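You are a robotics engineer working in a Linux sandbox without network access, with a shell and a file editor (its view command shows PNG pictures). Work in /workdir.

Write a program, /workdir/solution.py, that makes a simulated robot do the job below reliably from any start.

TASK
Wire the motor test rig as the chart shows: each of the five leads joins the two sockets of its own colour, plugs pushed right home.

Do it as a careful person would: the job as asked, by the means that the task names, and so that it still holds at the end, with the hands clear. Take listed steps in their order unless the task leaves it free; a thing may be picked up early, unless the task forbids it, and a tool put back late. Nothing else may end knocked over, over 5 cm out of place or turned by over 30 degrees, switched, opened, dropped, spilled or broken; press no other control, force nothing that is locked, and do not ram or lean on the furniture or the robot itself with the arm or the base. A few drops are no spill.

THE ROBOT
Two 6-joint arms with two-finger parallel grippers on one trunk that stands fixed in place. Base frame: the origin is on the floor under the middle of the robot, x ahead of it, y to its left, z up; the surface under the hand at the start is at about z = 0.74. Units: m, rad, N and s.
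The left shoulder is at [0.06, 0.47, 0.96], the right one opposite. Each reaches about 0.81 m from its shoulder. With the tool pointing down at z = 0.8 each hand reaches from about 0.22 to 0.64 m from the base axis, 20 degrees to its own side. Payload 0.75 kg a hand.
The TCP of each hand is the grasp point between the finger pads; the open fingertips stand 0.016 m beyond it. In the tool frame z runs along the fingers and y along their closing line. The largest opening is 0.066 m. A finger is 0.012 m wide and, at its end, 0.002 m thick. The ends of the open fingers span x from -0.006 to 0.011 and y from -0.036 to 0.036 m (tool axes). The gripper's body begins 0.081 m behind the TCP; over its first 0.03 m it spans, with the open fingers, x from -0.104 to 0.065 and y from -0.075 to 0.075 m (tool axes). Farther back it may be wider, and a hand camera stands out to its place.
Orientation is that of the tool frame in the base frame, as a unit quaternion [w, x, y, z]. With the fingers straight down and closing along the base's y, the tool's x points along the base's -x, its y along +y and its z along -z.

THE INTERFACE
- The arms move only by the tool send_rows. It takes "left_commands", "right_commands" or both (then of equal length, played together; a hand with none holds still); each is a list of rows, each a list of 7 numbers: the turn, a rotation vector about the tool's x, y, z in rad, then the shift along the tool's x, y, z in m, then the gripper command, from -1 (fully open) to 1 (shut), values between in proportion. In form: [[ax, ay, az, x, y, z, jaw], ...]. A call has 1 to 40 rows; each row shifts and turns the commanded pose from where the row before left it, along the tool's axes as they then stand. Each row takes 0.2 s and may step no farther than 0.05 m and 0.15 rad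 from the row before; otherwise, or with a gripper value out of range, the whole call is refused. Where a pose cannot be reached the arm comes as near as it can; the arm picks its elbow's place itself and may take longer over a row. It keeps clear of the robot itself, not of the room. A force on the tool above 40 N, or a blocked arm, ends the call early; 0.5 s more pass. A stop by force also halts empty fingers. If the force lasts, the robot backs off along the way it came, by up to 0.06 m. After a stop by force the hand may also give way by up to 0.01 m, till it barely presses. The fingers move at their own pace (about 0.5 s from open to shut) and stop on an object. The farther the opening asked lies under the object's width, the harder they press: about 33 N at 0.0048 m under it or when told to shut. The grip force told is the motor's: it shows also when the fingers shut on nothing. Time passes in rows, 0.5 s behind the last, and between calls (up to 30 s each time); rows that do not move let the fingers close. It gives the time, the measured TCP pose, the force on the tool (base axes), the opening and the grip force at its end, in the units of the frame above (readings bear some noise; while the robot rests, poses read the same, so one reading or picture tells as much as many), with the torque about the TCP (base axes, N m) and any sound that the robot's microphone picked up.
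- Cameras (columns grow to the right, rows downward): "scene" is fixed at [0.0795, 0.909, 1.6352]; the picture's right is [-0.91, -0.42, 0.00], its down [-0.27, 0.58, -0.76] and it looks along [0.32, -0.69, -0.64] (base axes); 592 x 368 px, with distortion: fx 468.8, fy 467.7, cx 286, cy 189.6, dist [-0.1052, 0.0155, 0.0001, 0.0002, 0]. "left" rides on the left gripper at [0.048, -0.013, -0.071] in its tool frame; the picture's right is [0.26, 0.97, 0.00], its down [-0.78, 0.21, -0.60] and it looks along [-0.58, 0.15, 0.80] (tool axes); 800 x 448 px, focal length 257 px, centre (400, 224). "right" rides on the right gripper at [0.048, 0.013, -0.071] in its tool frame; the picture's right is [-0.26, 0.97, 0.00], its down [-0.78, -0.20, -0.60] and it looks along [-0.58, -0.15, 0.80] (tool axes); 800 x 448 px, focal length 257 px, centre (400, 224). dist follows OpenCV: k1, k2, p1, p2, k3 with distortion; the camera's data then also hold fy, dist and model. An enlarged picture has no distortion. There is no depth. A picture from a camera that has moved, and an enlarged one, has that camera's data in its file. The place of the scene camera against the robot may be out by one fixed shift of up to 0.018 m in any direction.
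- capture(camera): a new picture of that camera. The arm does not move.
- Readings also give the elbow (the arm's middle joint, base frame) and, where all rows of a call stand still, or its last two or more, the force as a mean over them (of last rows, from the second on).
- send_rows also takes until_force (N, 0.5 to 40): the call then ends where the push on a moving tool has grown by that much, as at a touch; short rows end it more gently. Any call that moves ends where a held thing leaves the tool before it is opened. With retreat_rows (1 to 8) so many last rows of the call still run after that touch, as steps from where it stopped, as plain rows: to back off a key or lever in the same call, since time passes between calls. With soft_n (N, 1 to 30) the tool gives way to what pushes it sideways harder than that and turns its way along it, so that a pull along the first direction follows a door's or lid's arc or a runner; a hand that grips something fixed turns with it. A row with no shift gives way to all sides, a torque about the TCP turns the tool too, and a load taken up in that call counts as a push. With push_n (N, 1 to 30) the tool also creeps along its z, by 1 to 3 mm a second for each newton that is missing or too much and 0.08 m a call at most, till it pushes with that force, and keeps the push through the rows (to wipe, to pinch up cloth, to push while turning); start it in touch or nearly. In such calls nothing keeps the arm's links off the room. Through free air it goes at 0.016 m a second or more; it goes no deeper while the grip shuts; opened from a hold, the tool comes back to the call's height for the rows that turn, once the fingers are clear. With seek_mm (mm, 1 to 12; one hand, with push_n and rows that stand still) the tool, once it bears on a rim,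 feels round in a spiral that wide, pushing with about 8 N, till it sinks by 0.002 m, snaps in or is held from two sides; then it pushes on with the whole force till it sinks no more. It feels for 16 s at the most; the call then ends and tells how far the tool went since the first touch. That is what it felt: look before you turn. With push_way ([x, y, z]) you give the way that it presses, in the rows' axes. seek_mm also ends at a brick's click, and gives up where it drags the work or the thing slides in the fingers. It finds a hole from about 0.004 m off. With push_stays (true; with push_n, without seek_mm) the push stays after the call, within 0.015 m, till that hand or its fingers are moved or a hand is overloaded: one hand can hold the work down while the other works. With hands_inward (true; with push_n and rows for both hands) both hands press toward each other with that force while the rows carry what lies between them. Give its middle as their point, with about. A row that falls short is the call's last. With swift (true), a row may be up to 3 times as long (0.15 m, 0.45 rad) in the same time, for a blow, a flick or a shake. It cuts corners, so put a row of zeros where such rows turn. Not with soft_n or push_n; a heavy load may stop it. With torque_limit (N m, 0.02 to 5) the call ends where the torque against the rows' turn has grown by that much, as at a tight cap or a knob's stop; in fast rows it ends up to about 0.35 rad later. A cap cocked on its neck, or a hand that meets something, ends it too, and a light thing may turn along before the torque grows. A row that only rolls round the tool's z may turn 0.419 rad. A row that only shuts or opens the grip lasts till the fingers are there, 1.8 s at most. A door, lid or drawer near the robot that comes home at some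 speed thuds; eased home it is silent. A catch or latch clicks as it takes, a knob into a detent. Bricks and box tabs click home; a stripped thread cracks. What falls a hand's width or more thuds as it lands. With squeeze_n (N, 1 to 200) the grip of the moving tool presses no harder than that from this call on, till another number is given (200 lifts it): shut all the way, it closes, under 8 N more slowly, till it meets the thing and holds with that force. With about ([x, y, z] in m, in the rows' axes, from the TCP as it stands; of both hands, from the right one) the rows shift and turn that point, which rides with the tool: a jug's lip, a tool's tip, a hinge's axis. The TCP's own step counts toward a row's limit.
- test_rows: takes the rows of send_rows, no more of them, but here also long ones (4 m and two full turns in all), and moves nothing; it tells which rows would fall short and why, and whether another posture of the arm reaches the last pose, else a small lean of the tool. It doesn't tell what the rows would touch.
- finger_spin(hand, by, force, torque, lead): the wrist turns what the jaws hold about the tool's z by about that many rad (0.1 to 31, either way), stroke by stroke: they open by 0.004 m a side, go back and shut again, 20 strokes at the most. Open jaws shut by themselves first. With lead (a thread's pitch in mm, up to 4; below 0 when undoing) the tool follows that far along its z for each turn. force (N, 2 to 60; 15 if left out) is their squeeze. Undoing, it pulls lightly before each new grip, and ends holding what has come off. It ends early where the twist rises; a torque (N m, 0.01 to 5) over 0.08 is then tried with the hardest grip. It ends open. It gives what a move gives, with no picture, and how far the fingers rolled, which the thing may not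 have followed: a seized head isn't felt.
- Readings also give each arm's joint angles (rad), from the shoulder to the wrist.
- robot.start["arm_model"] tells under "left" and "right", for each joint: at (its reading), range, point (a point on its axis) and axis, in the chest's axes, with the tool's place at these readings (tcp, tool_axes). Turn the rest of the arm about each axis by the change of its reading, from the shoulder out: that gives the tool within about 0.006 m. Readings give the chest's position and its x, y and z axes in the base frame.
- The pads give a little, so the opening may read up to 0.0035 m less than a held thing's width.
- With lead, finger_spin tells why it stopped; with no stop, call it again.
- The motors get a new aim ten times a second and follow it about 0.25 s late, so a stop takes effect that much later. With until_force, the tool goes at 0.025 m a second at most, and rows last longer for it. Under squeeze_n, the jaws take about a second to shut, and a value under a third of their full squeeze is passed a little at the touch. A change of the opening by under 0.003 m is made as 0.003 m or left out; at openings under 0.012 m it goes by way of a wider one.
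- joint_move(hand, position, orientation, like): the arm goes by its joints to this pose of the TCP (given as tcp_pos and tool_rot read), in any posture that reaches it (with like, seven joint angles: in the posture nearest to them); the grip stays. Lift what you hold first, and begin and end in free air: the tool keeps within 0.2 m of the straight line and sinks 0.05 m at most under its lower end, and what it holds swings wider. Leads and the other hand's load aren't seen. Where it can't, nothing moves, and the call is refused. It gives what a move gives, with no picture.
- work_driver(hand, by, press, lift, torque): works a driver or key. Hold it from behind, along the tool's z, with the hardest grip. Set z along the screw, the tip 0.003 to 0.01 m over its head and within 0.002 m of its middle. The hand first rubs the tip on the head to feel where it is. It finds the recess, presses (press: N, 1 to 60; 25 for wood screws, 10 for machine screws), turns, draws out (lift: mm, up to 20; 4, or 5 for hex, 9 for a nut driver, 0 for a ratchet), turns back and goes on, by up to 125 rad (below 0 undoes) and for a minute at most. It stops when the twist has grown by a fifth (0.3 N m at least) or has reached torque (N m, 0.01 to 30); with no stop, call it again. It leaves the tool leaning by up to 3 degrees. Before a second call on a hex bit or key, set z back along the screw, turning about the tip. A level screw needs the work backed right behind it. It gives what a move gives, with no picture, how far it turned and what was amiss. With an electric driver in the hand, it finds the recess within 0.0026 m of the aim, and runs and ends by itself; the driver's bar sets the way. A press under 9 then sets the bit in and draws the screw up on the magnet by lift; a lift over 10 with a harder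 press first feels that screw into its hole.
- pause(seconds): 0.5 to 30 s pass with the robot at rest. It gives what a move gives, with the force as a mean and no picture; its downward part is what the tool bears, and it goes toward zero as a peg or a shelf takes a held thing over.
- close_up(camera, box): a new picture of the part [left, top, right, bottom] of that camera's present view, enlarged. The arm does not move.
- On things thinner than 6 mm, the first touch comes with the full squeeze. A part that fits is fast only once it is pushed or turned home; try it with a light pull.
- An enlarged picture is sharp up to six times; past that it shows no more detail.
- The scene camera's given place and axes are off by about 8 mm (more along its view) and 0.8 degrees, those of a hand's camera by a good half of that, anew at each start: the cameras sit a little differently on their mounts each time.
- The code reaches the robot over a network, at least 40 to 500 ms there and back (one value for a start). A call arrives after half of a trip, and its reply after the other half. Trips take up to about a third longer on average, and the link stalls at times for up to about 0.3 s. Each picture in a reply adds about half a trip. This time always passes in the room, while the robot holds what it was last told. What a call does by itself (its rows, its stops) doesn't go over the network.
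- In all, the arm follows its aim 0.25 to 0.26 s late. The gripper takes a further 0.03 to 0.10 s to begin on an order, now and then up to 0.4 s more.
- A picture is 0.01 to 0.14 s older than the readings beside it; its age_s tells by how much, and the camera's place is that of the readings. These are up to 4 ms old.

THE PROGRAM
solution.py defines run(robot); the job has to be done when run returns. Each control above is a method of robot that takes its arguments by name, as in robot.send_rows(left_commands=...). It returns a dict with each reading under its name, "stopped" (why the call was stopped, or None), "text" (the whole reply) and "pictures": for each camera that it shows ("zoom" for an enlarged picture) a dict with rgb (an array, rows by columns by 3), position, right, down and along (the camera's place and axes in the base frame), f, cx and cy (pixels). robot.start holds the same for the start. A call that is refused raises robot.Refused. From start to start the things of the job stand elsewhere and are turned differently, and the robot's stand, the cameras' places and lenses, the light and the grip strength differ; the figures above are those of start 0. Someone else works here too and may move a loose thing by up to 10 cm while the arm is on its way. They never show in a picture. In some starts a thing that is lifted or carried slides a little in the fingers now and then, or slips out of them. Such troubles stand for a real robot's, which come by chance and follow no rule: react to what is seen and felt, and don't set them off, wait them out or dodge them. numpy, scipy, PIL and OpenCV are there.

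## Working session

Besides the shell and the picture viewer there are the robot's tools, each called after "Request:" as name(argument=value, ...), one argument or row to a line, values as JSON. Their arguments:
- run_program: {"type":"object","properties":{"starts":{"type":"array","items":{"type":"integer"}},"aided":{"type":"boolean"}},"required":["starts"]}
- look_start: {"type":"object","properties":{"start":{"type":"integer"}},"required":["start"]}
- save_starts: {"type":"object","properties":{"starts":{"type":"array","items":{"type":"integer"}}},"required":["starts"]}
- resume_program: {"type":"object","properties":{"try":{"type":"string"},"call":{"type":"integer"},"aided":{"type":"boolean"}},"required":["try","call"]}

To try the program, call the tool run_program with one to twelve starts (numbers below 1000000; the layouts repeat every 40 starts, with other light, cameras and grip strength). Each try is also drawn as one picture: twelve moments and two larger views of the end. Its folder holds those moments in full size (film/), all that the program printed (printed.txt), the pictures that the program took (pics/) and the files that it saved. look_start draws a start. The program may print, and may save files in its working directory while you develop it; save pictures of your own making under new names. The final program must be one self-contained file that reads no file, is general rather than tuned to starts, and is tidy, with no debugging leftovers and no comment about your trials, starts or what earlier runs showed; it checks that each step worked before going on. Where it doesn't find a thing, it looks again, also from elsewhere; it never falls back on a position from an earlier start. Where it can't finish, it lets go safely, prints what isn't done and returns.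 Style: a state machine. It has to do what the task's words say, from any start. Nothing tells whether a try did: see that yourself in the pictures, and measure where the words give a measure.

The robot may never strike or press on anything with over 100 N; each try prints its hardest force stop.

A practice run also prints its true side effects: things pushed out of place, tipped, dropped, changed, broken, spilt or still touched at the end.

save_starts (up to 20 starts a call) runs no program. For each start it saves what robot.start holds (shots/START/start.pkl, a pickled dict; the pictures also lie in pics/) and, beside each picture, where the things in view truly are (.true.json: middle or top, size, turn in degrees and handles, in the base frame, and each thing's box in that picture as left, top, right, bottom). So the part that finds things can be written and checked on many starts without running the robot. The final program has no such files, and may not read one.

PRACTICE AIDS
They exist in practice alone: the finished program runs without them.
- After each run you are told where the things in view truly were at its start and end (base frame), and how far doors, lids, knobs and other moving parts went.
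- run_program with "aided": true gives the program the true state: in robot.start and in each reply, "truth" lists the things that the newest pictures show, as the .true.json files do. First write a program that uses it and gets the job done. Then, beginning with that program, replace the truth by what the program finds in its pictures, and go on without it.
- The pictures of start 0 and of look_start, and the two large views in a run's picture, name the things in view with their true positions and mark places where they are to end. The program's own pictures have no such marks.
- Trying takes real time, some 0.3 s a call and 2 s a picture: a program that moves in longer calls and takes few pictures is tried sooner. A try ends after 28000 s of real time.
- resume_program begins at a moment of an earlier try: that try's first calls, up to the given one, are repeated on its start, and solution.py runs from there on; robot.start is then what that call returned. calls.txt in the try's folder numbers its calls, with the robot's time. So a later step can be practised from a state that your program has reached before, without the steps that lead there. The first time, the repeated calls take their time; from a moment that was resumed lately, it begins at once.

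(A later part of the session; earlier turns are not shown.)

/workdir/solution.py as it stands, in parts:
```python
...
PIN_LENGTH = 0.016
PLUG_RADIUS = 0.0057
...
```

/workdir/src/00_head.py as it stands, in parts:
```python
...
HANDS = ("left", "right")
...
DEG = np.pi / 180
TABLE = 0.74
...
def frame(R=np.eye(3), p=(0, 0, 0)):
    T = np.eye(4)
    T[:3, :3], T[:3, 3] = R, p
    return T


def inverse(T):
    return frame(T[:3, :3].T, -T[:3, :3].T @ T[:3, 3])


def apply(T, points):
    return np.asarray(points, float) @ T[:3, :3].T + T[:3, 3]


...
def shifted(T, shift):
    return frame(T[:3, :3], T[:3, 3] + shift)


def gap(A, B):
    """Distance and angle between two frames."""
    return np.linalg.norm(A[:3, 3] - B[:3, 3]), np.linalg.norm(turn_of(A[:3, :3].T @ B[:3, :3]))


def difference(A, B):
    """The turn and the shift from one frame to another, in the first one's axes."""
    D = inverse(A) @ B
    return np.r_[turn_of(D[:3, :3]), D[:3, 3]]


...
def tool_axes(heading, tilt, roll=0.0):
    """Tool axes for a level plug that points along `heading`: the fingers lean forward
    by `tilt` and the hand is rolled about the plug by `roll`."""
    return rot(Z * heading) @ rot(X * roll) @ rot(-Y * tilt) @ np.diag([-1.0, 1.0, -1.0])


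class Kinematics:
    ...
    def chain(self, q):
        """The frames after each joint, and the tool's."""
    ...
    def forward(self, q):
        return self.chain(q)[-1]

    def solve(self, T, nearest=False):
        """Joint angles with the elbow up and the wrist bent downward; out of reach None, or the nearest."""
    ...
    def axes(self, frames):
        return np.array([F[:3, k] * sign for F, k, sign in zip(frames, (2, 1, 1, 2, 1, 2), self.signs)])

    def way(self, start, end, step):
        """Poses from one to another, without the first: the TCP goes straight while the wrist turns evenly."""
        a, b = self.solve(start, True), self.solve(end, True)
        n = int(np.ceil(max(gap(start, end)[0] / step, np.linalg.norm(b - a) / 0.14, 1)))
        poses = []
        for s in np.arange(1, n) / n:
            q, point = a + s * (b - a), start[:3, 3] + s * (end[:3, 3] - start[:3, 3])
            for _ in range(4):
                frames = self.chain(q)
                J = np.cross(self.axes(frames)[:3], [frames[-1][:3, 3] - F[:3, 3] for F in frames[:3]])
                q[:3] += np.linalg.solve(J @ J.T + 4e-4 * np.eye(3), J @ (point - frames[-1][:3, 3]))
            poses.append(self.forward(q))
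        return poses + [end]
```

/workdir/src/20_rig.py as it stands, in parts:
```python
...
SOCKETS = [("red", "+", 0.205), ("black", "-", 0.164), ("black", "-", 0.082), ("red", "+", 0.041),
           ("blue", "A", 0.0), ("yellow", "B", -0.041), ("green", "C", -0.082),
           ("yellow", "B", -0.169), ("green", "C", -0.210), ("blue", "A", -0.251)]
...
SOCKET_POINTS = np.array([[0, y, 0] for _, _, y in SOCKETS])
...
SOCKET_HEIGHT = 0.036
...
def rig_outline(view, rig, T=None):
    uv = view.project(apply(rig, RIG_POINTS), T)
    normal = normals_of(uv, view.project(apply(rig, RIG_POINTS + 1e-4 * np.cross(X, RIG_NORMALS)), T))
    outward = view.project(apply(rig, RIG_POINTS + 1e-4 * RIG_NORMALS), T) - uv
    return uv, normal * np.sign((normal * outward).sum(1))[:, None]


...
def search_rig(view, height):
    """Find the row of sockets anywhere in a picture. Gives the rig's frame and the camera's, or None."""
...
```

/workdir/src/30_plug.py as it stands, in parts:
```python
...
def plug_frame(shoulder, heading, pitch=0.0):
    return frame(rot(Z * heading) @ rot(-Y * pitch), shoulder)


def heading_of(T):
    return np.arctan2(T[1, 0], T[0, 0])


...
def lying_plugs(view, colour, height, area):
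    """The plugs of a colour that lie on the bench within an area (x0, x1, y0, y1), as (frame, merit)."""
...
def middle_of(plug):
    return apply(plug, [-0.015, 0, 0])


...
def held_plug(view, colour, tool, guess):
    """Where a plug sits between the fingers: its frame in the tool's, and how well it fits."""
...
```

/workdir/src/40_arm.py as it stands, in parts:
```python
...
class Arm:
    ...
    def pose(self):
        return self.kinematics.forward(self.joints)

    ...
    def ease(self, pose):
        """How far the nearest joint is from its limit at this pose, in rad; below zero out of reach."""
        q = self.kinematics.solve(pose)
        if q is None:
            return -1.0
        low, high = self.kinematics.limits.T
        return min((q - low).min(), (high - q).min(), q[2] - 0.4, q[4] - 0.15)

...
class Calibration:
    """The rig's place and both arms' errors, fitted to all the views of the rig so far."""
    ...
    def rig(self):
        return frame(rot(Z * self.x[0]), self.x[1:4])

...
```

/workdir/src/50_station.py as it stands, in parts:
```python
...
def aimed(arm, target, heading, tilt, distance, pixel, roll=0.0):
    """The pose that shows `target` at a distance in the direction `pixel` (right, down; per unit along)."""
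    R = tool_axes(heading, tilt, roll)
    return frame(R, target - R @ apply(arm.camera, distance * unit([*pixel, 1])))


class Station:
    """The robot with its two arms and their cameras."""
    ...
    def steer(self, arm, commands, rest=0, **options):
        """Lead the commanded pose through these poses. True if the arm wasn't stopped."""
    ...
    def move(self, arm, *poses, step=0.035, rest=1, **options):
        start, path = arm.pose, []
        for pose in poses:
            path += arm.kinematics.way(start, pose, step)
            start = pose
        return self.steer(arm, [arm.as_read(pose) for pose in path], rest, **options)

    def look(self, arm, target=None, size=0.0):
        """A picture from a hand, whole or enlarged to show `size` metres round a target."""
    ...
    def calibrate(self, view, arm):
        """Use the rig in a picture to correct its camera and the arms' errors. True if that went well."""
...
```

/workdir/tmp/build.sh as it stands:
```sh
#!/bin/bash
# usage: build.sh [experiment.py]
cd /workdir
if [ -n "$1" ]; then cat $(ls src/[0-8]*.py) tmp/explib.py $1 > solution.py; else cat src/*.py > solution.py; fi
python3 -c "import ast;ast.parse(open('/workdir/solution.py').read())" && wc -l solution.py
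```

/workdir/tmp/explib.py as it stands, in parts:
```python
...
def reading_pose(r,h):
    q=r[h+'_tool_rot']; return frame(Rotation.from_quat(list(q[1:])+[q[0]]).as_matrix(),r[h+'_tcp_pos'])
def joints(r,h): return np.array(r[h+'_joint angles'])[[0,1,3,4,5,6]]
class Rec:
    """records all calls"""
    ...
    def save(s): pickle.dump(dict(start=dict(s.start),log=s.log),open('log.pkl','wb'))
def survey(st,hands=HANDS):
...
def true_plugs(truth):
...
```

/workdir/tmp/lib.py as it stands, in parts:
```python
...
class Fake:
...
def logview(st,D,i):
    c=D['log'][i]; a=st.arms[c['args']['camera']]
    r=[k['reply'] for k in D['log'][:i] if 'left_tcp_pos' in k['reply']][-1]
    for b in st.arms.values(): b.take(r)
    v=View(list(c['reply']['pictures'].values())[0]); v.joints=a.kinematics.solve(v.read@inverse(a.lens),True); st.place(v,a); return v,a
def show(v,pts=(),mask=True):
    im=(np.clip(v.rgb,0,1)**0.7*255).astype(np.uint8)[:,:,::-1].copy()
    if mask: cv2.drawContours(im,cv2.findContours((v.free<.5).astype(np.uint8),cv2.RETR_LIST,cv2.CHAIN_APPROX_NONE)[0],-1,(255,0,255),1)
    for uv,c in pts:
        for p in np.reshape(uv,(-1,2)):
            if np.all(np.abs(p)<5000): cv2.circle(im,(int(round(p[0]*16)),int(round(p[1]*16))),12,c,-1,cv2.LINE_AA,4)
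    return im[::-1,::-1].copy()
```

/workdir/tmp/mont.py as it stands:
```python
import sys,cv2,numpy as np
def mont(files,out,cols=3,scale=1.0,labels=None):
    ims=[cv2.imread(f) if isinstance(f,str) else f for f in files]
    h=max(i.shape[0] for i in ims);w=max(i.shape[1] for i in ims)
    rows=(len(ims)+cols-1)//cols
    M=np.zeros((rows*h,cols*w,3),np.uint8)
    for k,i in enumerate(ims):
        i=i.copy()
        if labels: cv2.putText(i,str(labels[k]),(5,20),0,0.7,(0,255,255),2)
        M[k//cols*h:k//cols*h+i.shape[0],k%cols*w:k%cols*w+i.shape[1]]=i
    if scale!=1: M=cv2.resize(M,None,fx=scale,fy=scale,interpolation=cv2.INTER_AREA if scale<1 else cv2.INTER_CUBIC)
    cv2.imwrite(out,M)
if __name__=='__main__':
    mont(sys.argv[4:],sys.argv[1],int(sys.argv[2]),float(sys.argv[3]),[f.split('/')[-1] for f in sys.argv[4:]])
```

```bash
cd /workdir && python3 - <<'E'
import re
s=open('src/00_head.py').read()
s=s.replace('''    def way(self, start, end, step):''','''    def levers(self, q, point):
        """How a point on the hand moves with each joint."""
        frames = self.chain(q)
        return np.cross(self.axes(frames), [point - F[:3, 3] for F in frames[:6]])

    def way(self, start, end, step):''')
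s=s.replace('''                frames = self.chain(q)
                J = np.cross(self.axes(frames)[:3], [frames[-1][:3, 3] - F[:3, 3] for F in frames[:3]])
                q[:3] += np.linalg.solve(J @ J.T + 4e-4 * np.eye(3), J @ (point - frames[-1][:3, 3]))''','''                tcp = self.forward(q)[:3, 3]
                J = self.levers(q, tcp)[:3]
                q[:3] += np.linalg.solve(J @ J.T + 4e-4 * np.eye(3), J @ (point - tcp))''')
open('src/00_head.py','w').write(s)
E
cat >> tmp/explib.py <<'E'
def brief(r): return ' | '.join(l for l in r['text'].split('\n') if not l.startswith(('left_','right_','chest','clock')) and 'joints allow' not in l)
STIFF=np.array([48,90,160,21,30,10.])
def lag_of(a): return a.kinematics.solve(a.command,True)-a.kinematics.solve(a.read,True)
def track(st,a,T,learn=0.5,force=None,at=None,rest=1):
    q=a.kinematics.solve(T,True); c=q-a.errors[:6]+a.lag
    if force is not None: c=c+a.kinematics.levers(q,at)@force/STIFF
    ok=st.steer(a,[a.kinematics.forward(c)],rest=rest); a.lag=a.lag+learn*(lag_of(a)-a.lag); return ok
def mm(v): return ' '.join('%5.1f'%(1000*x) for x in v)
E
cat > tmp/e6.py <<'E'
def run(robot):
    robot=Rec(robot)
    try: go(robot)
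    finally: robot.save()
def go(robot):
    st=robot.st=Station(robot); survey(st)
    robot.capture(camera='scene'); plugs=true_plugs(robot.truth)
    best=None
    for c,P in plugs:
        for k,(sc,_,y) in enumerate(SOCKETS):
            if sc!=c or P[0,3]>st.rig[0,3]-0.06 or abs(np.cos(heading_of(P)))>0.4: continue
            S=st.rig@frame(p=[0,y,0])
            for a in st.arms.values():
                for tilt in(25,):
                    R=tool_axes(0,tilt*DEG); G=frame(R,np.array([-0.019,0,-0.0055])-R@[0.009,0,0.015])
                    e=min(a.ease(P@G),a.ease(S@G),a.ease(shifted(P@G,0.08*Z)))
                    if best is None or e>best[0]: best=(e,c,P,S,a,G,tilt,k)
    e,c,P,S,a,G,tilt,k=best; print(round(e,2),c,P[:3,3],heading_of(P)/DEG,a.hand,tilt,k,a.mount[:3,3])
    zt=st.rig[2,3]-0.0372+PLUG_RADIUS; P[2,3]=zt
    def refind(P):
        m=middle_of(P); v=st.look(a,m,0.045); f=lying_plugs(v,c,zt,(m[0]-.03,m[0]+.03,m[1]-.03,m[1]+.03))
        print(' found',[(mm(F[:3,3]-P[:3,3]),round(heading_of(F)/DEG),round(q,2)) for F,q in f]); F=f[0][0]
        return plug_frame([*F[:2,3],zt],heading_of(F))
    st.move(a,shifted(P@G,0.12*Z),shifted(P@G,0.05*Z),rest=3); P=refind(P)
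    a.jaw=0.25; a.lag=lag_of(a)
    for h in (30,18): track(st,a,shifted(P@G,h/1000*Z),rest=2)
    P=refind(P)
    for h in (10,5,0): track(st,a,shifted(P@G,h/1000*Z),learn=0.5*(h>0)); print(' down',h,mm((a.pose-P@G)[:3,3]))
    a.jaw=1; st.steer(a,[],rest=5); print('width',a.width,mm((a.pose-P@G)[:3,3]))
    H=inverse(a.pose)@P; H[1,3]=0; H[:3,:3]=G[:3,:3].T
    def hold(H,say):
        v=st.look(a,apply(a.pose@H,[-0.008,0,0]),0.03); N,sh,me=held_plug(v,c,a.pose,H)
        tip=apply(inverse(S)@a.pose@N,[PIN_LENGTH,0,0])
        print('  ',say,'tip',mm(tip),'inhand',mm(apply(G@N,[0,0,0])),'pitch %.1f yaw %.1f'%(np.arcsin((G@N)[2,0])/DEG,heading_of(G@N)/DEG),'%.2f %.2f'%(sh,me)); return N if sh>0.6 else H
    H=hold(H,'grasp')
    def at(x,dy=0,dz=0): return S@frame(p=[(x-16)/1000,dy/1000,dz/1000])@inverse(H)
    def tip(): return apply(inverse(S)@a.pose@H,[PIN_LENGTH,0,0])
    st.move(a,shifted(a.pose,0.07*Z),shifted(at(-45),0.04*Z),at(-45),rest=2); print('width',a.width)
    for n,(dy,dz) in enumerate([(0,0),(2,0),(-2,0),(0,2),(0,-2),(3.5,0),(-3.5,0),(0,3.5),(0,-3.5),(0,0)]):
        print('TRIAL',dy,dz)
        st.move(a,at(-28,dy,dz),rest=1); a.lag=lag_of(a)
        for x in(-20,-14): track(st,a,at(x,dy,dz))
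        if n==0:
            st.steer(a,[],rest=2); v=st.look(a); g=v.T; print('   calib',st.calibrate(v,a),mm(difference(g,v.T))); S=st.rig@frame(p=SOCKET_POINTS[k])
        H=hold(H,'pre')
        for x in(-9,-5,-2): track(st,a,at(x,dy,dz)); print('    ',x,mm(tip()))
        for x,F in((1,0),(3,2),(4,4),(4,6)):
            track(st,a,at(x,dy,dz),0,F*X,S[:3,3]); print('    ',x,F,mm(tip()),a.force,mm(lag_of(a)-a.lag))
        hold(H,'touch')
        if n==9:
            for F in range(6,31,2):
                x=min(tip()[0]*1000+1,16); ok=track(st,a,at(x),0,F*X,S[:3,3]); t=brief(robot.log[-1]['reply']); print('    push',F,mm(tip()),a.force,mm(lag_of(a)-a.lag),t if not ok or 'heard' in t else '')
                if not ok: break
            hold(H,'home'); track(st,a,a.pose,0); print(mm(tip()),a.force)
        else:
            a.lag=np.array([0,-.02,-.007,0,0,0])
            for x in(0,-6,-14,-24,-40): track(st,a,at(x,dy,dz),0,rest=0)
    a.jaw=0.25; st.steer(a,[],rest=3); st.look(a,S[:3,3]-0.01*X,0.03)
    st.move(a,shifted(a.pose,[-0.005,0,0.06]),rest=2); a.jaw=-1; st.steer(a,[],rest=3); st.look(a); st.look(a,S[:3,3]-0.02*X,0.04)
    print(S[:3,3],[t for t in robot.truth if t['name']==c+' plug'])
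    st.move(a,aimed(a,S[:3,3],-a.side*50*DEG,20*DEG,0.18,(0,-0.3)),rest=3); st.look(a); st.look(a,S[:3,3]-0.02*X,0.04)
E
tmp/build.sh tmp/e6.py
```

```text
984 solution.py
```

Request:
run_program(
  starts=[0,4],
  aided=true,
)

```text
start 0: the program ran to its end; ended at 299 s after 223 calls; force stops 1, the hardest at 40 N; side effects: none; picture: runs/010_start0/film.png
truly, at the start (base frame, m): blue lead middle [0.299, 0.099, 0.742]; blue plug middle [0.285, 0.267, 0.745], turned 6.0 degrees; blue plug middle [0.314, -0.07, 0.745], turned 5.0 degrees; red lead middle [0.344, 0.046, 0.742]; red plug middle [0.325, 0.214, 0.745], turned -180.0 degrees; red plug middle [0.363, -0.122, 0.745], turned -10.0 degrees; green lead middle [0.431, -0.106, 0.742]; green plug middle [0.422, 0.063, 0.745], turned -177.0 degrees; green plug middle [0.44, -0.274, 0.745], turned 4.0 degrees; black lead middle [0.453, 0.155, 0.742]; black plug middle [0.4, 0.315, 0.745], turned -162.0 degrees; black plug middle [0.508, -0.005, 0.745], turned 20.0 degrees; yellow lead middle [0.435, 0.052, 0.742]; yellow plug middle [0.404, 0.218, 0.745], turned -171.0 degrees; yellow plug middle [0.466, -0.114, 0.745], turned 47.0 degrees; scrap tray middle [0.5, -0.425, 0.751], turned -90.0 degrees
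truly, at the end (base frame, m): blue lead middle [0.299, 0.099, 0.742]; blue plug middle [0.285, 0.267, 0.745], turned 6.0 degrees; red lead middle [0.344, 0.046, 0.742]; red plug middle [0.325, 0.214, 0.745], turned -180.0 degrees; green lead middle [0.42, -0.067, 0.755]; green plug middle [0.424, 0.082, 0.745], turned -26.0 degrees; green plug middle [0.534, -0.145, 0.778], turned 102.0 degrees; black lead middle [0.453, 0.155, 0.742]; black plug middle [0.4, 0.315, 0.745], turned -162.0 degrees; black plug middle [0.508, -0.005, 0.745], turned 20.0 degrees; yellow lead middle [0.435, 0.052, 0.742]; yellow plug middle [0.404, 0.218, 0.745], turned -171.0 degrees; yellow plug middle [0.466, -0.114, 0.745], turned 50.0 degrees; scrap tray middle [0.5, -0.425, 0.751], turned -90.0 degrees; wiring chart middle [0.747, -0.028, 0.873], turned -89.0 degrees; clutch nut middle [0.36, -0.52, 0.746], turned -90.0 degrees
   4 4   2.9   0.4   0.5 [-13.5  -4.3  -1.5] -27.2 -10.3  -7.4 -25.8  -8.6   8.3
     4 6   4.0   0.3   0.4 [-15.9  -5.4  -2.5] -39.4 -15.0  -9.2 -33.0 -12.3   9.2
   touch tip   3.7  -0.1  -0.8 inhand  -0.5  -0.5  -2.2 pitch -5.2 yaw -0.6 0.75 0.49
TRIAL 0 -3.5
   pre tip -14.6   1.9  -3.6 inhand  -0.7  -0.3  -1.3 pitch -3.5 yaw -0.4 0.88 0.69
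     -9  -8.4   1.3  -2.9
     -5  -5.7  -0.7  -4.3
     -2  -2.6  -0.4  -4.0
     1 0  -1.6   0.5  -4.6 [-9.8 -7.8  2.6]  -3.7   1.5  -5.8  -0.4  -0.0  -4.1
     3 2  -1.5   1.4  -5.4 [-18.8  -9.5   4.6] -21.0  -3.5  -5.2 -16.1 -15.4   3.6
     4 4  -1.4   1.6  -5.5 [-23.7 -10.8   4.6] -35.9  -5.7  -9.4 -27.0 -22.8   8.0
     4 6  -1.3   1.7  -5.6 [-24.7  -8.9   4.9] -49.5  -9.3 -12.0 -36.5 -28.1   8.1
   touch tip  -0.8   1.8  -5.5 inhand  -0.2  -0.3  -1.2 pitch -3.4 yaw -0.4 0.82 0.60
TRIAL 0 0
   pre tip -14.5   1.7   0.1 inhand  -0.1  -0.4  -1.0 pitch -3.4 yaw -0.4 0.82 0.67
     -9  -9.6   0.2  -0.0
     -5  -5.4  -0.3   0.1
     -2  -1.4   0.3   0.3
     1 0  -0.4   0.4  -0.4 [-9.5 -7.9  3.3]  -0.8   3.1  -7.8  -0.6   8.0  -2.9
     3 2  -0.1   0.7  -0.4 [-16.4  -8.3   6.3] -16.2   1.7 -11.1 -18.5  -4.3   9.4
     4 4   0.1   0.8  -0.6 [-24.8 -12.4   7. ] -31.5  -0.9 -16.0 -25.2 -11.2   5.6
     4 6   5.3   0.3   0.5 [-11.1  -4.   -0.4] -37.7  -6.6 -15.9 -23.3  -2.5  13.7
   touch tip   5.2  -0.3  15.2 inhand   1.7  -1.3   7.3 pitch 19.4 yaw 0.4 0.27 0.52
    push 6   8.1   0.2   0.7 [-18.1  -7.6   0.2] -36.8  -6.4 -16.6 -21.3   0.1  10.2 
    push 8   9.8   0.2   0.8 [-25.1  -8.3   2.5] -51.9  -7.7 -22.3 -31.8  -8.0  11.9 
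    push 10  10.9   0.3   0.8 [-28.8 -10.4   2.8] -66.2  -8.8 -30.8 -37.4  -8.9   6.5 
    push 12  15.1   0.4   1.9 [-27.8  -7.   -1.9] -77.4 -15.3 -25.9 -41.7 -15.0   5.8 heard: snap
    push 14  15.1   0.4   1.7 [-0.5  0.7  1.9]   9.4  -3.2   2.5   0.2   2.3  11.2 stops so far: 1, the hardest at 40 N | stopped in row 2 (right hand): the force on the tool passed its limit at 40 N (the readings are from after the stop); the commanded pose is now the measured one
   home tip  13.9   1.0  10.0 inhand  -0.6   0.0   3.8 pitch 9.4 yaw 0.6 0.32 0.54
 15.1   0.5   1.7 [-4.9 -0.7  0.9]
[ 0.548  -0.1451  0.7799] [{'name': 'green plug', 'centre': [0.424, 0.082, 0.745], 'size': [0.011, 0.011, 0.054], 'yaw': -26.0, 'tilt': 90, 'foot_top_z': [0.738, 0.753]}, {'name': 'green plug', 'centre': [0.534, -0.145, 0.778], 'size': [0.011, 0.011, 0.054], 'yaw': 102.0, 'tilt': 90, 'foot_top_z': [0.772, 0.783]}]

start 4: the program crashed; ended at 76 s after 34 calls; force stops 0; side effects: none; picture: runs/010_start4/film.png
truly, at the start (base frame, m): blue lead middle [0.226, 0.111, 0.745]; blue plug middle [0.247, 0.277, 0.746], turned 179.0 degrees; blue plug middle [0.222, -0.057, 0.746], turned 5.0 degrees; red lead middle [0.236, -0.014, 0.743]; red plug middle [0.264, 0.143, 0.746], turned -109.0 degrees; red plug middle [0.253, -0.18, 0.745], turned -172.0 degrees; green lead middle [0.32, 0.129, 0.742]; green plug middle [0.328, 0.298, 0.745], turned 178.0 degrees; green plug middle [0.314, -0.04, 0.745], turned -1.0 degrees; black lead middle [0.388, 0.1, 0.742]; black plug middle [0.368, 0.268, 0.745], turned -177.0 degrees; black plug middle [0.409, -0.068, 0.745], turned 9.0 degrees; yellow lead middle [0.386, -0.029, 0.744]; yellow plug middle [0.416, 0.137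, 0.746], turned -125.0 degrees; yellow plug middle [0.369, -0.197, 0.745], turned -2.0 degrees; wiring chart middle [0.645, 0.04, 0.873], turned -90.0 degrees
truly, at the end (base frame, m): blue lead middle [0.226, 0.111, 0.745]; blue plug middle [0.247, 0.277, 0.746], turned 179.0 degrees; blue plug middle [0.222, -0.057, 0.746], turned 5.0 degrees; red lead middle [0.236, -0.014, 0.743]; red plug middle [0.264, 0.143, 0.746], turned -109.0 degrees; red plug middle [0.253, -0.18, 0.745], turned -172.0 degrees; green lead middle [0.32, 0.129, 0.742]; green plug middle [0.328, 0.298, 0.745], turned 178.0 degrees; green plug middle [0.314, -0.04, 0.745], turned -1.0 degrees; black lead middle [0.388, 0.1, 0.742]; black plug middle [0.368, 0.268, 0.745], turned -177.0 degrees; black plug middle [0.409, -0.068, 0.745], turned 9.0 degrees; yellow lead middle [0.386, -0.029, 0.744]; yellow plug middle [0.416, 0.137, 0.746], turned -125.0 degrees; yellow plug middle [0.369, -0.197, 0.745], turned -2.0 degrees; scrap tray middle [0.4, -0.425, 0.751], turned -90.0 degrees
[True, True, True, False, False, True] [0.0076 0.4508 0.0686 0.7793] [  1.4   4.7  -8.6 -35.3   2.  -26.3  -4.7  -7.7   0.4  -0.2   0.8   1.3]
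[False, False, False, True, False, False] [0.0047 0.4493 0.0671 0.7795] [  1.2  11.7  -7.  -35.6  -7.8  69.9   1.1  -1.3   1.    0.    0.2   0.1]
0.43 black [0.3667 0.2789 0.745 ] 96.84277341263095 left 25 2 [ 0.0499 -0.0139 -0.0729]
 found [('  2.8  -1.5  -0.2', 97, np.float64(0.91))]
 found []
Traceback (most recent call last):
  File "solution.py", line 926, in run
    try: go(robot)
         ~~^^^^^^^
  File "solution.py", line 950, in go
    P=refind(P)
  File "solution.py", line 945, in refind
    print(' found',[(mm(F[:3,3]-P[:3,3]),round(heading_of(F)/DEG),round(q,2)) for F,q in f]); F=f[0][0]
                                                                                                ~^^^
IndexError: list index out of range
```

```bash
cd /workdir && grep -v '^     -[95] ' runs/010_start0/printed.txt | cut -c1-110 | head -100
```

```text
[True, True, True, True, True, True] [-0.011   0.5406  0.057   0.7789] [-1.9 -4.3 -1.6 45.4  3.4 35.6  0.  -0.
[True, True, True, True, True, True] [0.0033 0.5474 0.065  0.78  ] [  0.7  -5.8   1.3  -3.6 -14.  -22.9  -0.5 
0.45 green [ 0.4404 -0.285   0.745 ] -87.70938995736148 right 25 8 [ 0.0445  0.0121 -0.0689]
 found [('  3.2   0.8   0.3', -87, np.float64(0.97))]
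 found [(' -0.0   0.2   0.1', -87, np.float64(0.96))]
 down 10  -0.9   1.1   8.6
 down 5  -2.0   0.7   4.9
 down 0  -1.9   0.6   0.5
width 0.0096  -1.4   0.6   0.4
   grasp tip -105.6 -154.1 -30.8 inhand   0.1  -0.2   0.3 pitch 0.9 yaw -0.1 0.69 0.69
width 0.0096
TRIAL 0 0
   calib True  -0.3  -3.0   1.0   0.4  -0.1  -1.0
   pre tip -14.0   0.5   0.0 inhand   0.6  -0.6   0.2 pitch 1.1 yaw -0.4 0.84 0.70
     -2  -2.7   0.8   0.0
     1 0  -0.1   0.2  -0.7 [-10.9  -7.3   3. ]  -1.9  -1.7   2.9  -2.4  -7.3   0.3
     3 2   0.7   0.2  -0.2 [-17.2 -10.    4.6] -17.1  -0.4  -8.3  -8.3 -10.1  -1.4
     4 4   7.6   0.1   1.1 [-7.6 -2.1 -0.6] -23.6  -7.1  -6.1  -9.9  -1.5   1.3
     4 6   8.3  -0.2   0.9 [-14.1  -4.7  -1. ] -36.0 -10.7  -9.9 -17.7  -6.0   2.3
   touch tip   5.9  -0.3  16.3 inhand  -0.3  -0.9   8.9 pitch 25.6 yaw 0.4 0.30 0.52
TRIAL 2 0
   pre tip -14.5   2.4  -0.2 inhand  -0.1  -0.3  -0.0 pitch 0.9 yaw -0.3 0.86 0.67
     -2  -2.8   2.7  -0.1
     1 0  -1.3   2.7  -0.7 [-12.9  -8.2   4.1]  -3.9  -3.2   8.1  -8.6 -17.8   4.8
     3 2  -1.3   3.5  -1.3 [-17.   -8.8   4.6] -21.3  -3.4  -3.9 -12.2 -19.8   4.6
     4 4  -1.3   3.6  -1.4 [-18.9  -7.7   3.8] -35.7  -4.9 -10.1 -24.2 -26.8   6.3
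     4 6  -1.2   3.7  -1.5 [-22.7  -6.7   5.2] -49.7  -8.1 -14.3 -31.4 -32.2   3.0
   touch tip  -1.1   3.5  -1.6 inhand   0.0  -0.5  -0.2 pitch 1.0 yaw -0.4 0.83 0.62
TRIAL -2 0
   pre tip -14.0  -2.0   0.3 inhand   0.3  -0.4  -0.0 pitch 1.0 yaw -0.5 0.83 0.75
     -2  -2.1  -1.1  -0.4
     1 0  -0.3  -1.2   0.1 [-8.5 -6.6  3.2]  -2.8   2.0  -4.0   2.6   1.8  -1.5
     3 2   3.0  -0.1   0.7 [-8.5 -3.2  1.2] -17.0  -2.3  -5.0  -1.8  -1.3  -4.1
     4 4   4.1   0.1   0.7 [-10.3  -2.6   1.1] -31.5  -5.0 -11.4  -4.8  -3.6  -8.7
     4 6   7.8  -0.2   1.4 [-13.9  -3.8  -2.1] -37.8  -9.0 -13.3 -18.3   3.0   1.0
   touch tip   7.6  -0.6  13.7 inhand   0.8  -0.9   7.6 pitch 18.2 yaw 0.0 0.30 0.55
TRIAL 0 2
   pre tip -14.7   1.6   1.8 inhand   0.0  -0.1  -0.4 pitch 0.0 yaw -0.2 0.86 0.64
     -2  -1.5   0.9   1.9
     1 0  -0.1   0.7   1.5 [-9.9 -6.8  3.1]  -2.8  -1.8   2.7  -1.0  -5.8  -1.7
     3 2   2.2   0.2   0.5 [-11.8  -7.3   0.3] -15.3  -5.7  -4.0  -7.2  -6.7  -1.0
     4 4   4.4   0.3   0.7 [-16.   -7.4   1. ] -27.3  -9.6  -6.0 -16.3 -10.6  -0.7
     4 6   8.2   0.2   1.5 [-11.5  -1.8  -1.1] -36.3 -14.6  -6.9 -19.7  -5.7  -0.9
   touch tip   6.2   0.4  15.1 inhand  -0.8  -0.3   7.8 pitch 19.5 yaw 1.4 0.28 0.52
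TRIAL 0 -2
   pre tip -14.4   0.0  -2.6 inhand  -0.4  -0.5  -0.8 pitch -2.0 yaw -0.1 0.84 0.68
     -2  -1.5   0.7  -1.8
     1 0  -1.4   1.9  -2.6 [-10.5  -6.2   2.7]  -4.9   1.3  -4.4  -0.3   2.2  -2.5
     3 2  -1.3   2.2  -3.1 [-15.2  -9.    4.5] -21.4   0.0 -12.1  -8.9  -4.8  -4.4
     4 4  -1.4   2.4  -3.3 [-18.6  -5.6   6. ] -36.0  -1.9 -17.9 -20.5 -10.4  -2.4
     4 6  -1.4   2.5  -3.4 [-24.6  -9.2   5.1] -49.7  -5.3 -20.9 -30.1 -16.3  -2.6
   touch tip  -0.9   2.5  -3.4 inhand   0.1  -0.4  -1.0 pitch -1.6 yaw -0.5 0.82 0.55
TRIAL 3.5 0
   pre tip -13.9   4.6  -0.0 inhand   0.2  -0.2  -0.7 pitch -1.6 yaw -0.5 0.83 0.60
     -2  -2.1   3.3  -0.5
     1 0  -1.0   4.5  -0.9 [-10.1  -7.9   3.2]  -2.9  -0.7   0.3  -6.5  -3.6   1.4
     3 2  -0.9   4.6  -1.0 [-17.9  -9.6   5.1] -19.3  -0.3 -10.4 -12.3  -8.4  -1.9
     4 4  -0.8   4.7  -1.1 [-20.   -8.2   5.2] -34.4  -1.9 -16.8 -19.9 -14.5  -2.0
     4 6  -0.7   4.9  -1.2 [-25.2 -10.5   3.9] -47.7  -6.0 -17.4 -33.2 -23.5   7.0
   touch tip  -1.1   4.7  -1.2 inhand  -0.3  -0.4  -0.7 pitch -1.6 yaw -0.6 0.80 0.63
TRIAL -3.5 0
   pre tip -15.3  -3.6  -0.7 inhand  -0.1  -0.3  -1.0 pitch -1.7 yaw -0.5 0.84 0.61
     -2  -3.0  -2.8  -0.2
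     1 0  -1.2  -2.2  -0.2 [-10.5  -7.    2.7]  -6.3   1.8  -6.1  11.2   1.7 -13.8
     3 2   1.7   0.1   0.5 [-11.6  -6.4   1.1] -18.5  -3.4  -0.9 -13.6  -4.9   6.6
     4 4   4.1   0.3   0.6 [-14.8  -6.    0.3] -30.9  -8.8   0.1 -22.2 -11.0  10.1
     4 6   7.3  -0.0   1.4 [-10.4  -1.4  -0.9] -39.8 -11.9  -5.2 -22.7  -2.6   9.7
   touch tip   5.1   0.2  15.9 inhand  -0.6  -0.4   7.5 pitch 20.7 yaw 1.1 0.24 0.56
TRIAL 0 3.5
   pre tip -14.5   0.6   2.4 inhand  -0.2  -0.3  -1.7 pitch -2.9 yaw -0.0 0.74 0.67
     -2  -2.7  -0.3   2.6
     1 0  -1.1   0.9   2.0 [-10.2  -8.1   1.4]  -3.0  -2.3   2.4  -9.2  -6.5   4.6
     3 2   0.3   0.6   0.9 [-13.2  -7.7   1. ] -17.3  -5.2  -6.9 -10.9  -7.0   1.8
     4 4   2.9   0.4   0.5 [-13.5  -4.3  -1.5] -27.2 -10.3  -7.4 -25.8  -8.6   8.3
     4 6   4.0   0.3   0.4 [-15.9  -5.4  -2.5] -39.4 -15.0  -9.2 -33.0 -12.3   9.2
   touch tip   3.7  -0.1  -0.8 inhand  -0.5  -0.5  -2.2 pitch -5.2 yaw -0.6 0.75 0.49
TRIAL 0 -3.5
   pre tip -14.6   1.9  -3.6 inhand  -0.7  -0.3  -1.3 pitch -3.5 yaw -0.4 0.88 0.69
     -2  -2.6  -0.4  -4.0
     1 0  -1.6   0.5  -4.6 [-9.8 -7.8  2.6]  -3.7   1.5  -5.8  -0.4  -0.0  -4.1
     3 2  -1.5   1.4  -5.4 [-18.8  -9.5   4.6] -21.0  -3.5  -5.2 -16.1 -15.4   3.6
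     4 4  -1.4   1.6  -5.5 [-23.7 -10.8   4.6] -35.9  -5.7  -9.4 -27.0 -22.8   8.0
     4 6  -1.3   1.7  -5.6 [-24.7  -8.9   4.9] -49.5  -9.3 -12.0 -36.5 -28.1   8.1
   touch tip  -0.8   1.8  -5.5 inhand  -0.2  -0.3  -1.2 pitch -3.4 yaw -0.4 0.82 0.60
TRIAL 0 0
   pre tip -14.5   1.7   0.1 inhand  -0.1  -0.4  -1.0 pitch -3.4 yaw -0.4 0.82 0.67
     -2  -1.4   0.3   0.3
     1 0  -0.4   0.4  -0.4 [-9.5 -7.9  3.3]  -0.8   3.1  -7.8  -0.6   8.0  -2.9
     3 2  -0.1   0.7  -0.4 [-16.4  -8.3   6.3] -16.2   1.7 -11.1 -18.5  -4.3   9.4
     4 4   0.1   0.8  -0.6 [-24.8 -12.4   7. ] -31.5  -0.9 -16.0 -25.2 -11.2   5.6
     4 6   5.3   0.3   0.5 [-11.1  -4.   -0.4] -37.7  -6.6 -15.9 -23.3  -2.5  13.7
   touch tip   5.2  -0.3  15.2 inhand   1.7  -1.3   7.3 pitch 19.4 yaw 0.4 0.27 0.52
    push 6   8.1   0.2   0.7 [-18.1  -7.6   0.2] -36.8  -6.4 -16.6 -21.3   0.1  10.2 
    push 8   9.8   0.2   0.8 [-25.1  -8.3   2.5] -51.9  -7.7 -22.3 -31.8  -8.0  11.9 
    push 10  10.9   0.3   0.8 [-28.8 -10.4   2.8] -66.2  -8.8 -30.8 -37.4  -8.9   6.5 
    push 12  15.1   0.4   1.9 [-27.8  -7.   -1.9] -77.4 -15.3 -25.9 -41.7 -15.0   5.8 heard: snap
    push 14  15.1   0.4   1.7 [-0.5  0.7  1.9]   9.4  -3.2   2.5   0.2   2.3  11.2 stops so far: 1, the hardes
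   home tip  13.9   1.0  10.0 inhand  -0.6   0.0   3.8 pitch 9.4 yaw 0.6 0.32 0.54
 15.1   0.5   1.7 [-4.9 -0.7  0.9]
[ 0.548  -0.1451  0.7799] [{'name': 'green plug', 'centre': [0.424, 0.082, 0.745], 'size': [0.011, 0.011, 0.05
```

```bash
cd /workdir && head -3 runs/008_start4/printed.txt | cut -c1-200; cat > tmp/d3.py <<'E'
exec(open('tmp/lib.py').read())
D=pickle.load(open(f'runs/010_start4/log.pkl','rb')); st=Station(Fake(D['start'])); ims=[];lab=[]
print([(a.mount_share,a.mount[:3,3]) for a in st.arms.values()])
for i in range(27):
    if D['log'][i]['name']=='capture' and D['log'][i]['args']['camera']!='scene':
        v,a=logview(st,D,i)
        if st.calibration is None: rig,T=search_rig(v,TABLE+SOCKET_HEIGHT); st.calibration=Calibration(st.arms,rig)
        v.rig_share=-1; ok=st.calibrate(v,a); print(i,ok,v.rig_share)
        if not ok and len(ims)<4: ims.append(show(v,[(rig_outline(v,st.rig)[0],(0,255,255))])); lab.append(str(i))
for i in (30,33):
    c=D['log'][i]
    if c['name']=='close_up': v,a=logview(st,D,i); ims.append(show(v)); lab.append(str(i))
print([(i,c['name']) for i,c in enumerate(D['log']) if i>26])
mont(ims,'tmp/o.png',2,0.8,lab)
E
python3 tmp/d3.py
```

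```text
[True, True, True, True, True, True] [0.0092 0.4498 0.0694 0.7792] [  1.7   1.7  -4.9 -34.2   2.  -24.3  -7.1  -7.3   0.4  -0.5   0.4   1.4]
[True, True, True, True, True, True] [-0.0033  0.4445  0.0641  0.7786] [ 10.2   7.1  -2.  -28.1   1.5  79.    3.6  -1.4   1.1  -0.9  -1.    0.2]
0.4285387453536833 black [0.3667 0.2789 0.745 ] 96.84277341263095 left 25 2 [ 0.0499 -0.0139 -0.0729]
[(np.float64(0.8583333333333333), array([ 0.0499, -0.0139, -0.0729])), (np.float64(0.825), array([ 0.0484,  0.0123, -0.0627]))]
3 True 0.8770806658130602
5 True 0.835509138381201
7 True 0.7631578947368421
9 False 0.6259314456035767
11 False 0.5607613469985359
13 True 0.8416833667334669
16 False 0.2727272727272727
18 False 0.11574074074074074
20 False 0.3299319727891156
22 True 0.80625
24 False -1
26 False -1
[(27, 'send_rows'), (28, 'capture'), (29, 'send_rows'), (30, 'close_up'), (31, 'send_rows'), (32, 'send_rows'), (33, 'close_up')]
```

View /workdir/tmp/o.png

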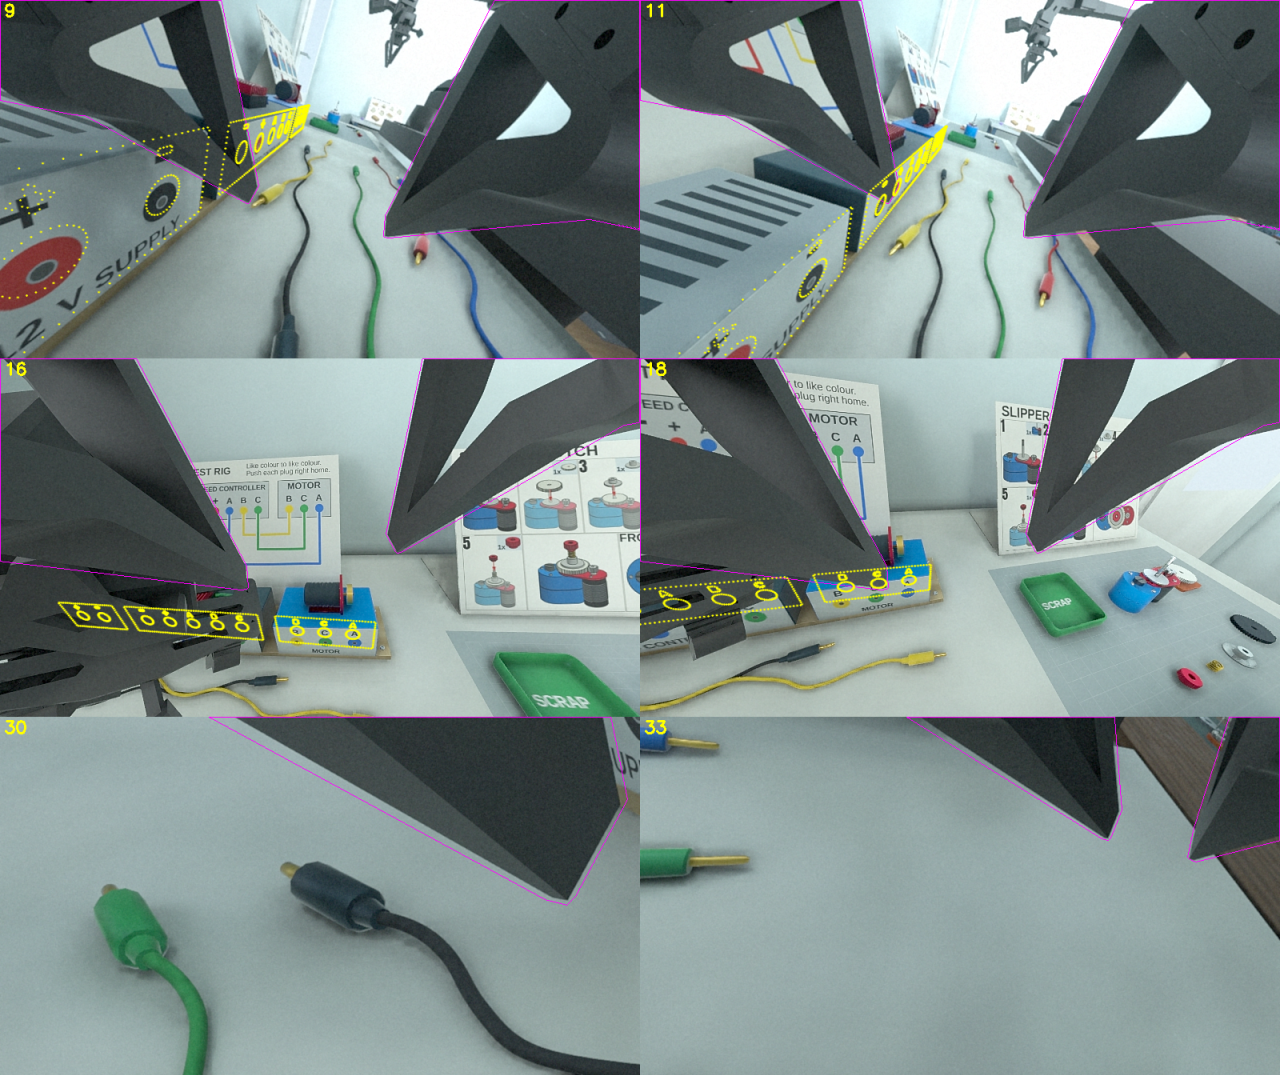

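```bash
cd /workdir && cat > tmp/d4.py <<'E'
exec(open('tmp/lib.py').read())
D=pickle.load(open(f'runs/{sys.argv[1]}/log.pkl','rb')); st=Station(Fake(D['start']))
lo,hi=(int(x) for x in sys.argv[2:4])
for i,c in enumerate(D['log']):
    if c['name']!='send_rows' or not lo<=i<=hi: continue
    h=[k for k in c['args'] if 'commands' in k][0].split('_')[0]; r=c['reply']; K=st.arms[h].kinematics
    print(i,h[0],len(c['args'][h+'_commands']),'q',np.round(joints(r,h),2),'cmd',np.round(K.solve(c['cmd'][h],True),2),np.round(gap(c['cmd'][h],reading_pose(r,h)),3),brief(r)[:330])
E
python3 tmp/d4.py 010_start4 0 40; python3 - <<'E'
import pickle
D=pickle.load(open('/workdir/runs/010_start4/log.pkl','rb'))
print(D['log'][14]['reply']['text']); print(D['log'][14]['reply'].keys())
E
```

```text
0 l 10 q [ 0.22 -0.42  2.19  0.01  1.37  0.21] cmd [ 0.22 -0.42  2.19  0.    1.37  0.22] [0.001 0.012] 
1 r 12 q [ 0.22 -0.43  2.2   0.02  1.37  0.21] cmd [ 0.22 -0.42  2.19 -0.    1.37  0.22] [0.002 0.016] 
2 l 16 q [ 1.16  0.24  1.57 -0.53  0.96  1.03] cmd [ 1.16  0.24  1.56 -0.53  0.96  1.03] [0.003 0.009] 
4 l 28 q [ 0.65 -0.22  2.63  1.07  0.58 -1.75] cmd [ 0.65 -0.22  2.64  1.08  0.57 -1.76] [0.003 0.006] 
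6 l 39 q [ 1.4   0.84  1.12 -0.37  1.56  2.12] cmd [ 1.44  0.91  1.02 -0.44  1.61  2.33] [0.015 0.213] left hand out of reach, approached as far as the arm can: row 35 (row 35: the arm would meet the robot's body; short by 0.006 m and 0.105 rad)
8 l 40 q [ 0.35  0.48  1.94  0.82  0.92 -1.82] cmd [ 0.37  0.27  2.25  1.08  0.66 -2.03] [0.037 0.227] 
10 l 8 q [ 0.35  0.39  1.89  0.75  1.03 -1.7 ] cmd [ 0.37  0.13  2.22  0.92  0.76 -1.82] [0.045 0.223] 
12 l 35 q [ 1.15  1.24  0.24 -0.43  1.91  1.6 ] cmd [ 1.2   1.05  0.58 -0.53  1.76  1.97] [0.021 0.311] left hand out of reach, approached as far as the arm can: row 32 (row 32: joint 2 at its end (1 is at the shoulder); short by 0.006 m and 0.087 rad)
14 l 29 q [ 1.15  1.24  0.23 -0.43  1.91  1.59] cmd [ 0.22 -0.43  2.2   0.04  1.37  0.25] [0.448 0.709] left hand out of reach, approached as far as the arm can: row 1 (row 1: joint 2 at its end (1 is at the shoulder); short by 0.003 m and 0.07 rad)
15 r 15 q [ 1.04 -0.03  1.86 -0.4   1.04  0.83] cmd [ 1.13  0.15  1.67 -0.53  0.93  1.02] [0.089 0.171] right hand out of reach, approached as far as the arm can: row 10 (row 10: the arm would meet the other arm; short by 0.024 m and 0.052 rad)
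17 r 18 q [ 0.99  0.09  1.8  -0.32  1.3   1.05] cmd [ 1.13  0.91  0.76 -0.33  1.59  1.93] [0.222 0.813] right hand out of reach, approached as far as the arm can: row 6 (row 6: the arm would meet the other arm; short by 0.006 m and 0.035 rad)
19 r 20 q [ 0.99  0.12  1.92 -0.34  1.14  1.11] cmd [ 1.13  0.96  0.84 -0.33  1.48  1.97] [0.23  0.808] 
21 r 23 q [ 1.1   0.02  1.94 -0.59  1.17  1.28] cmd [ 1.21  1.05  0.57 -0.56  1.77  1.95] [0.22  0.812] 
23 r 37 q [ 0.1   0.62  1.15  0.33  1.87 -2.22] cmd [ 0.38  0.25  2.25  1.07  0.68 -2.12] [0.211 0.814] 
25 r 22 q [ 0.12  0.88  0.64  0.3   2.19 -2.24] cmd [ 0.68  0.39  2.01  1.03  0.57 -1.78] [0.32  0.966] right hand out of reach, approached as far as the arm can: row 2 (row 2: joint 5 at its end (1 is at the shoulder); short by 0.023 m and 0.087 rad)
27 r 38 q [ 0.12  0.88  0.64  0.3   2.19 -2.24] cmd [ 0.22 -0.43  2.2   0.04  1.38  0.15] [0.246 2.433] right hand out of reach, approached as far as the arm can: row 1 (row 1: joint 5 at its end (1 is at the shoulder); short by 0.047 m and 0.14 rad)
29 l 28 q [ 1.15  1.24  0.22 -0.43  1.91  1.58] cmd [ 0.74  0.54  1.75 -0.26  1.21  2.61] [0.268 1.183] left hand out of reach, approached as far as the arm can: row 1 (row 1: joint 2 at its end (1 is at the shoulder); short by 0.048 m and 0.087 rad)
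31 l 12 q [ 0.43  0.42  1.72 -0.54  1.4   2.64] cmd [ 0.32 -0.09  3.21 -0.11  0.5  -2.64] [0.442 1.189] 
32 l 24 q [ 0.43  0.42  1.72 -0.54  1.4   3.05] cmd [0.47 0.02 3.22 0.02 0.36 0.5 ] [0.443 2.52 ] left hand out of reach, approached as far as the arm can: row 4 (row 4: joint 6 at its end (1 is at the shoulder); short by 0.001 m and 0.14 rad)
clock: 44.3
left_tcp_pos: [0.3565, -0.0029, 0.8546]
left_tool_rot: [0.18, -0.255, 0.937, 0.156]
left_ft_force: [-1.6, 2.7, 1.5]
left_ft_torque: [0.01, -0.11, 0.1]
left_gripper_width: 0.066
left_gripper_force: 0.0
left_joint angles: [1.152, 1.241, 0.0, 0.227, -0.429, 1.913, 1.587]
left_elbow: [0.183, 0.1931, 1.0009]
left hand out of reach, approached as far as the arm can: row 1 (row 1: joint 2 at its end (1 is at the shoulder); short by 0.003 m and 0.07 rad)
right_tcp_pos: [0.277, -0.4194, 0.9978]
right_tool_rot: [0.0, 0.0, 1.0, 0.008]
right_ft_force: [1.3, -0.3, 0.4]
right_ft_torque: [0.01, -0.01, -0.03]
right_gripper_width: 0.066
right_gripper_force: 0.0
right_joint angles: [0.215, -0.433, 0.0, 2.203, 0.016, 1.368, 0.209]
right_elbow: [-0.01, -0.485, 1.257]
left joints allow a turn about the tool's z of: [4.538, -1.396]
chest position: [0.0001, -0.0, 0.9602]
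chest axes: [[1.0, 0.0, 0.0], [0.0, 1.0, 0.0], [0.0, 0.0, 1.0]]
dict_keys(['stopped', 'text', 'clock', 'left_tcp_pos', 'left_tool_rot', 'left_ft_force', 'left_ft_torque', 'left_gripper_width', 'left_gripper_force', 'left_joint angles', 'left_elbow', 'left hand out of reach, approached as far as the arm can', 'right_tcp_pos', 'right_tool_rot', 'right_ft_force', 'right_ft_torque', 'right_gripper_width', 'right_gripper_force', 'right_joint angles', 'right_elbow', "left joints allow a turn about the tool's z of", 'chest position', 'chest axes', 'truth', 'pictures'])
```

```bash
cd /workdir && cat > tmp/d1.py <<'E'
exec(open('tmp/lib.py').read())
for run in sys.argv[1:]:
    D=pickle.load(open(f'runs/{run}/log.pkl','rb')); st=Station(Fake(D['start']))
    for h in HANDS:
        K=st.arms[h].kinematics; L=[];Tq=[]
        for c in D['log'][38:]:
            r=c['reply']
            if c['name']!='send_rows' or h+'_commands' not in c['args']: continue
            if r['stopped']: break
            if len(c['args'][h+'_commands'])<2: continue
            q=joints(r,h); qc=K.solve(c['cmd'][h],True); fr=K.chain(q); ax=K.axes(fr)
            tau=K.levers(q,fr[-1][:3,3])@np.array(r[h+'_ft_force'])+ax@np.array(r[h+'_ft_torque'])
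            if np.abs(qc-q).max()<0.15: L.append(qc-q); Tq.append(tau)
        L=np.array(L);Tq=np.array(Tq)
        if len(L)<25: continue
        print(run,h,len(L),np.round(q,2),np.round(K.levers(q,fr[-1][:3,3])[:,0],3))
        for j in range(6):
            p=np.polyfit(Tq[:,j],L[:,j],1); p2=np.polyfit(L[:,j],Tq[:,j],1); print('  ',j,'k %.1f %.1f lag0 %.1f resid %.1f mrad  tau pct'%(1/p[0],p2[0],p[1]*1e3,1e3*np.std(L[:,j]-np.polyval(p,Tq[:,j]))),np.round(np.percentile(Tq[:,j],[2,15,50,85,98]),2))
E
python3 tmp/d1.py 010_start0; python3 - <<'E'
import pickle
D=pickle.load(open('/workdir/runs/010_start0/log.pkl','rb'))
for c in D['log']:
    if 'snap' in c['reply'].get('text',''): print([ (k,v) for k,v in c['reply'].items() if 'heard' in k or 'grip' in k])
E
```

```text
010_start0 right 106 [ 0.71  0.75  1.44 -0.56  0.64  1.11] [-0.322 -0.129 -0.264 -0.094 -0.078 -0.   ]
   0 k -82.2 -77.0 lag0 -10.9 resid 4.6 mrad  tau pct [-0.89 -0.51 -0.    2.39  4.25]
   1 k -292.5 -195.1 lag0 6.3 resid 2.6 mrad  tau pct [-0.48  0.12  0.56  1.86  3.6 ]
   2 k -300.3 -207.4 lag0 3.4 resid 3.7 mrad  tau pct [1.31 2.78 3.27 5.39 7.86]
   3 k -51.8 -40.6 lag0 -1.3 resid 5.2 mrad  tau pct [0.08 0.29 0.42 1.28 1.87]
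   4 k -120.9 -66.3 lag0 13.5 resid 5.1 mrad  tau pct [0.98 1.57 1.84 2.65 3.72]
   5 k -22.5 -3.2 lag0 2.4 resid 5.9 mrad  tau pct [-0.07 -0.01  0.05  0.09  0.14]
[('left_gripper_width', 0.0659), ('left_gripper_force', 0.0), ('right_gripper_width', 0.0096), ('right_gripper_force', 33.3), ('heard', 'snap')]
```

```bash
cd /workdir && python3 tmp/pv.py 010_start0 2>&1 | tail -3 | cut -c1-600; cat tmp/pv.py
```

```text
    D=pickle.load(open(sys.argv[1]+'/log.pkl','rb'))
                  ~~~~^^^^^^^^^^^^^^^^^^^^^^^^^^^^^
FileNotFoundError: [Errno 2] No such file or directory: '010_start0/log.pkl'
exec(open('tmp/lib.py').read())
D=pickle.load(open(sys.argv[1]+'/log.pkl','rb'))
P=[(i,p) for i,c in enumerate(D['log']) for p in c['reply'].get('pictures',{}).values()]
sel=[int(a) for a in sys.argv[4:]]
if not sel: print([i for i,_ in P])
else:
    S=[(i,p) for i,p in P if i in sel]
    mont([p['rgb'][::-1,::-1,::-1].copy() for i,p in S],'tmp/o.png',int(sys.argv[2]),float(sys.argv[3]),[i for i,_ in S])
```

```bash
cd /workdir && python3 tmp/pv.py runs/010_start0 3 0.6 | cut -c1-400; python3 tmp/pv.py runs/010_start0 3 0.55 $(python3 tmp/pv.py runs/010_start0 3 0.6 | tr -d '[],' | awk '{for(i=NF-7;i<=NF;i++) printf $i" "; print $19}')
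```

```text
[3, 5, 7, 9, 11, 13, 16, 18, 20, 22, 24, 26, 28, 30, 33, 38, 44, 45, 53, 62, 70, 79, 87, 96, 104, 113, 121, 130, 138, 147, 155, 164, 172, 181, 189, 198, 206, 212, 215, 218, 219, 221, 222]
```

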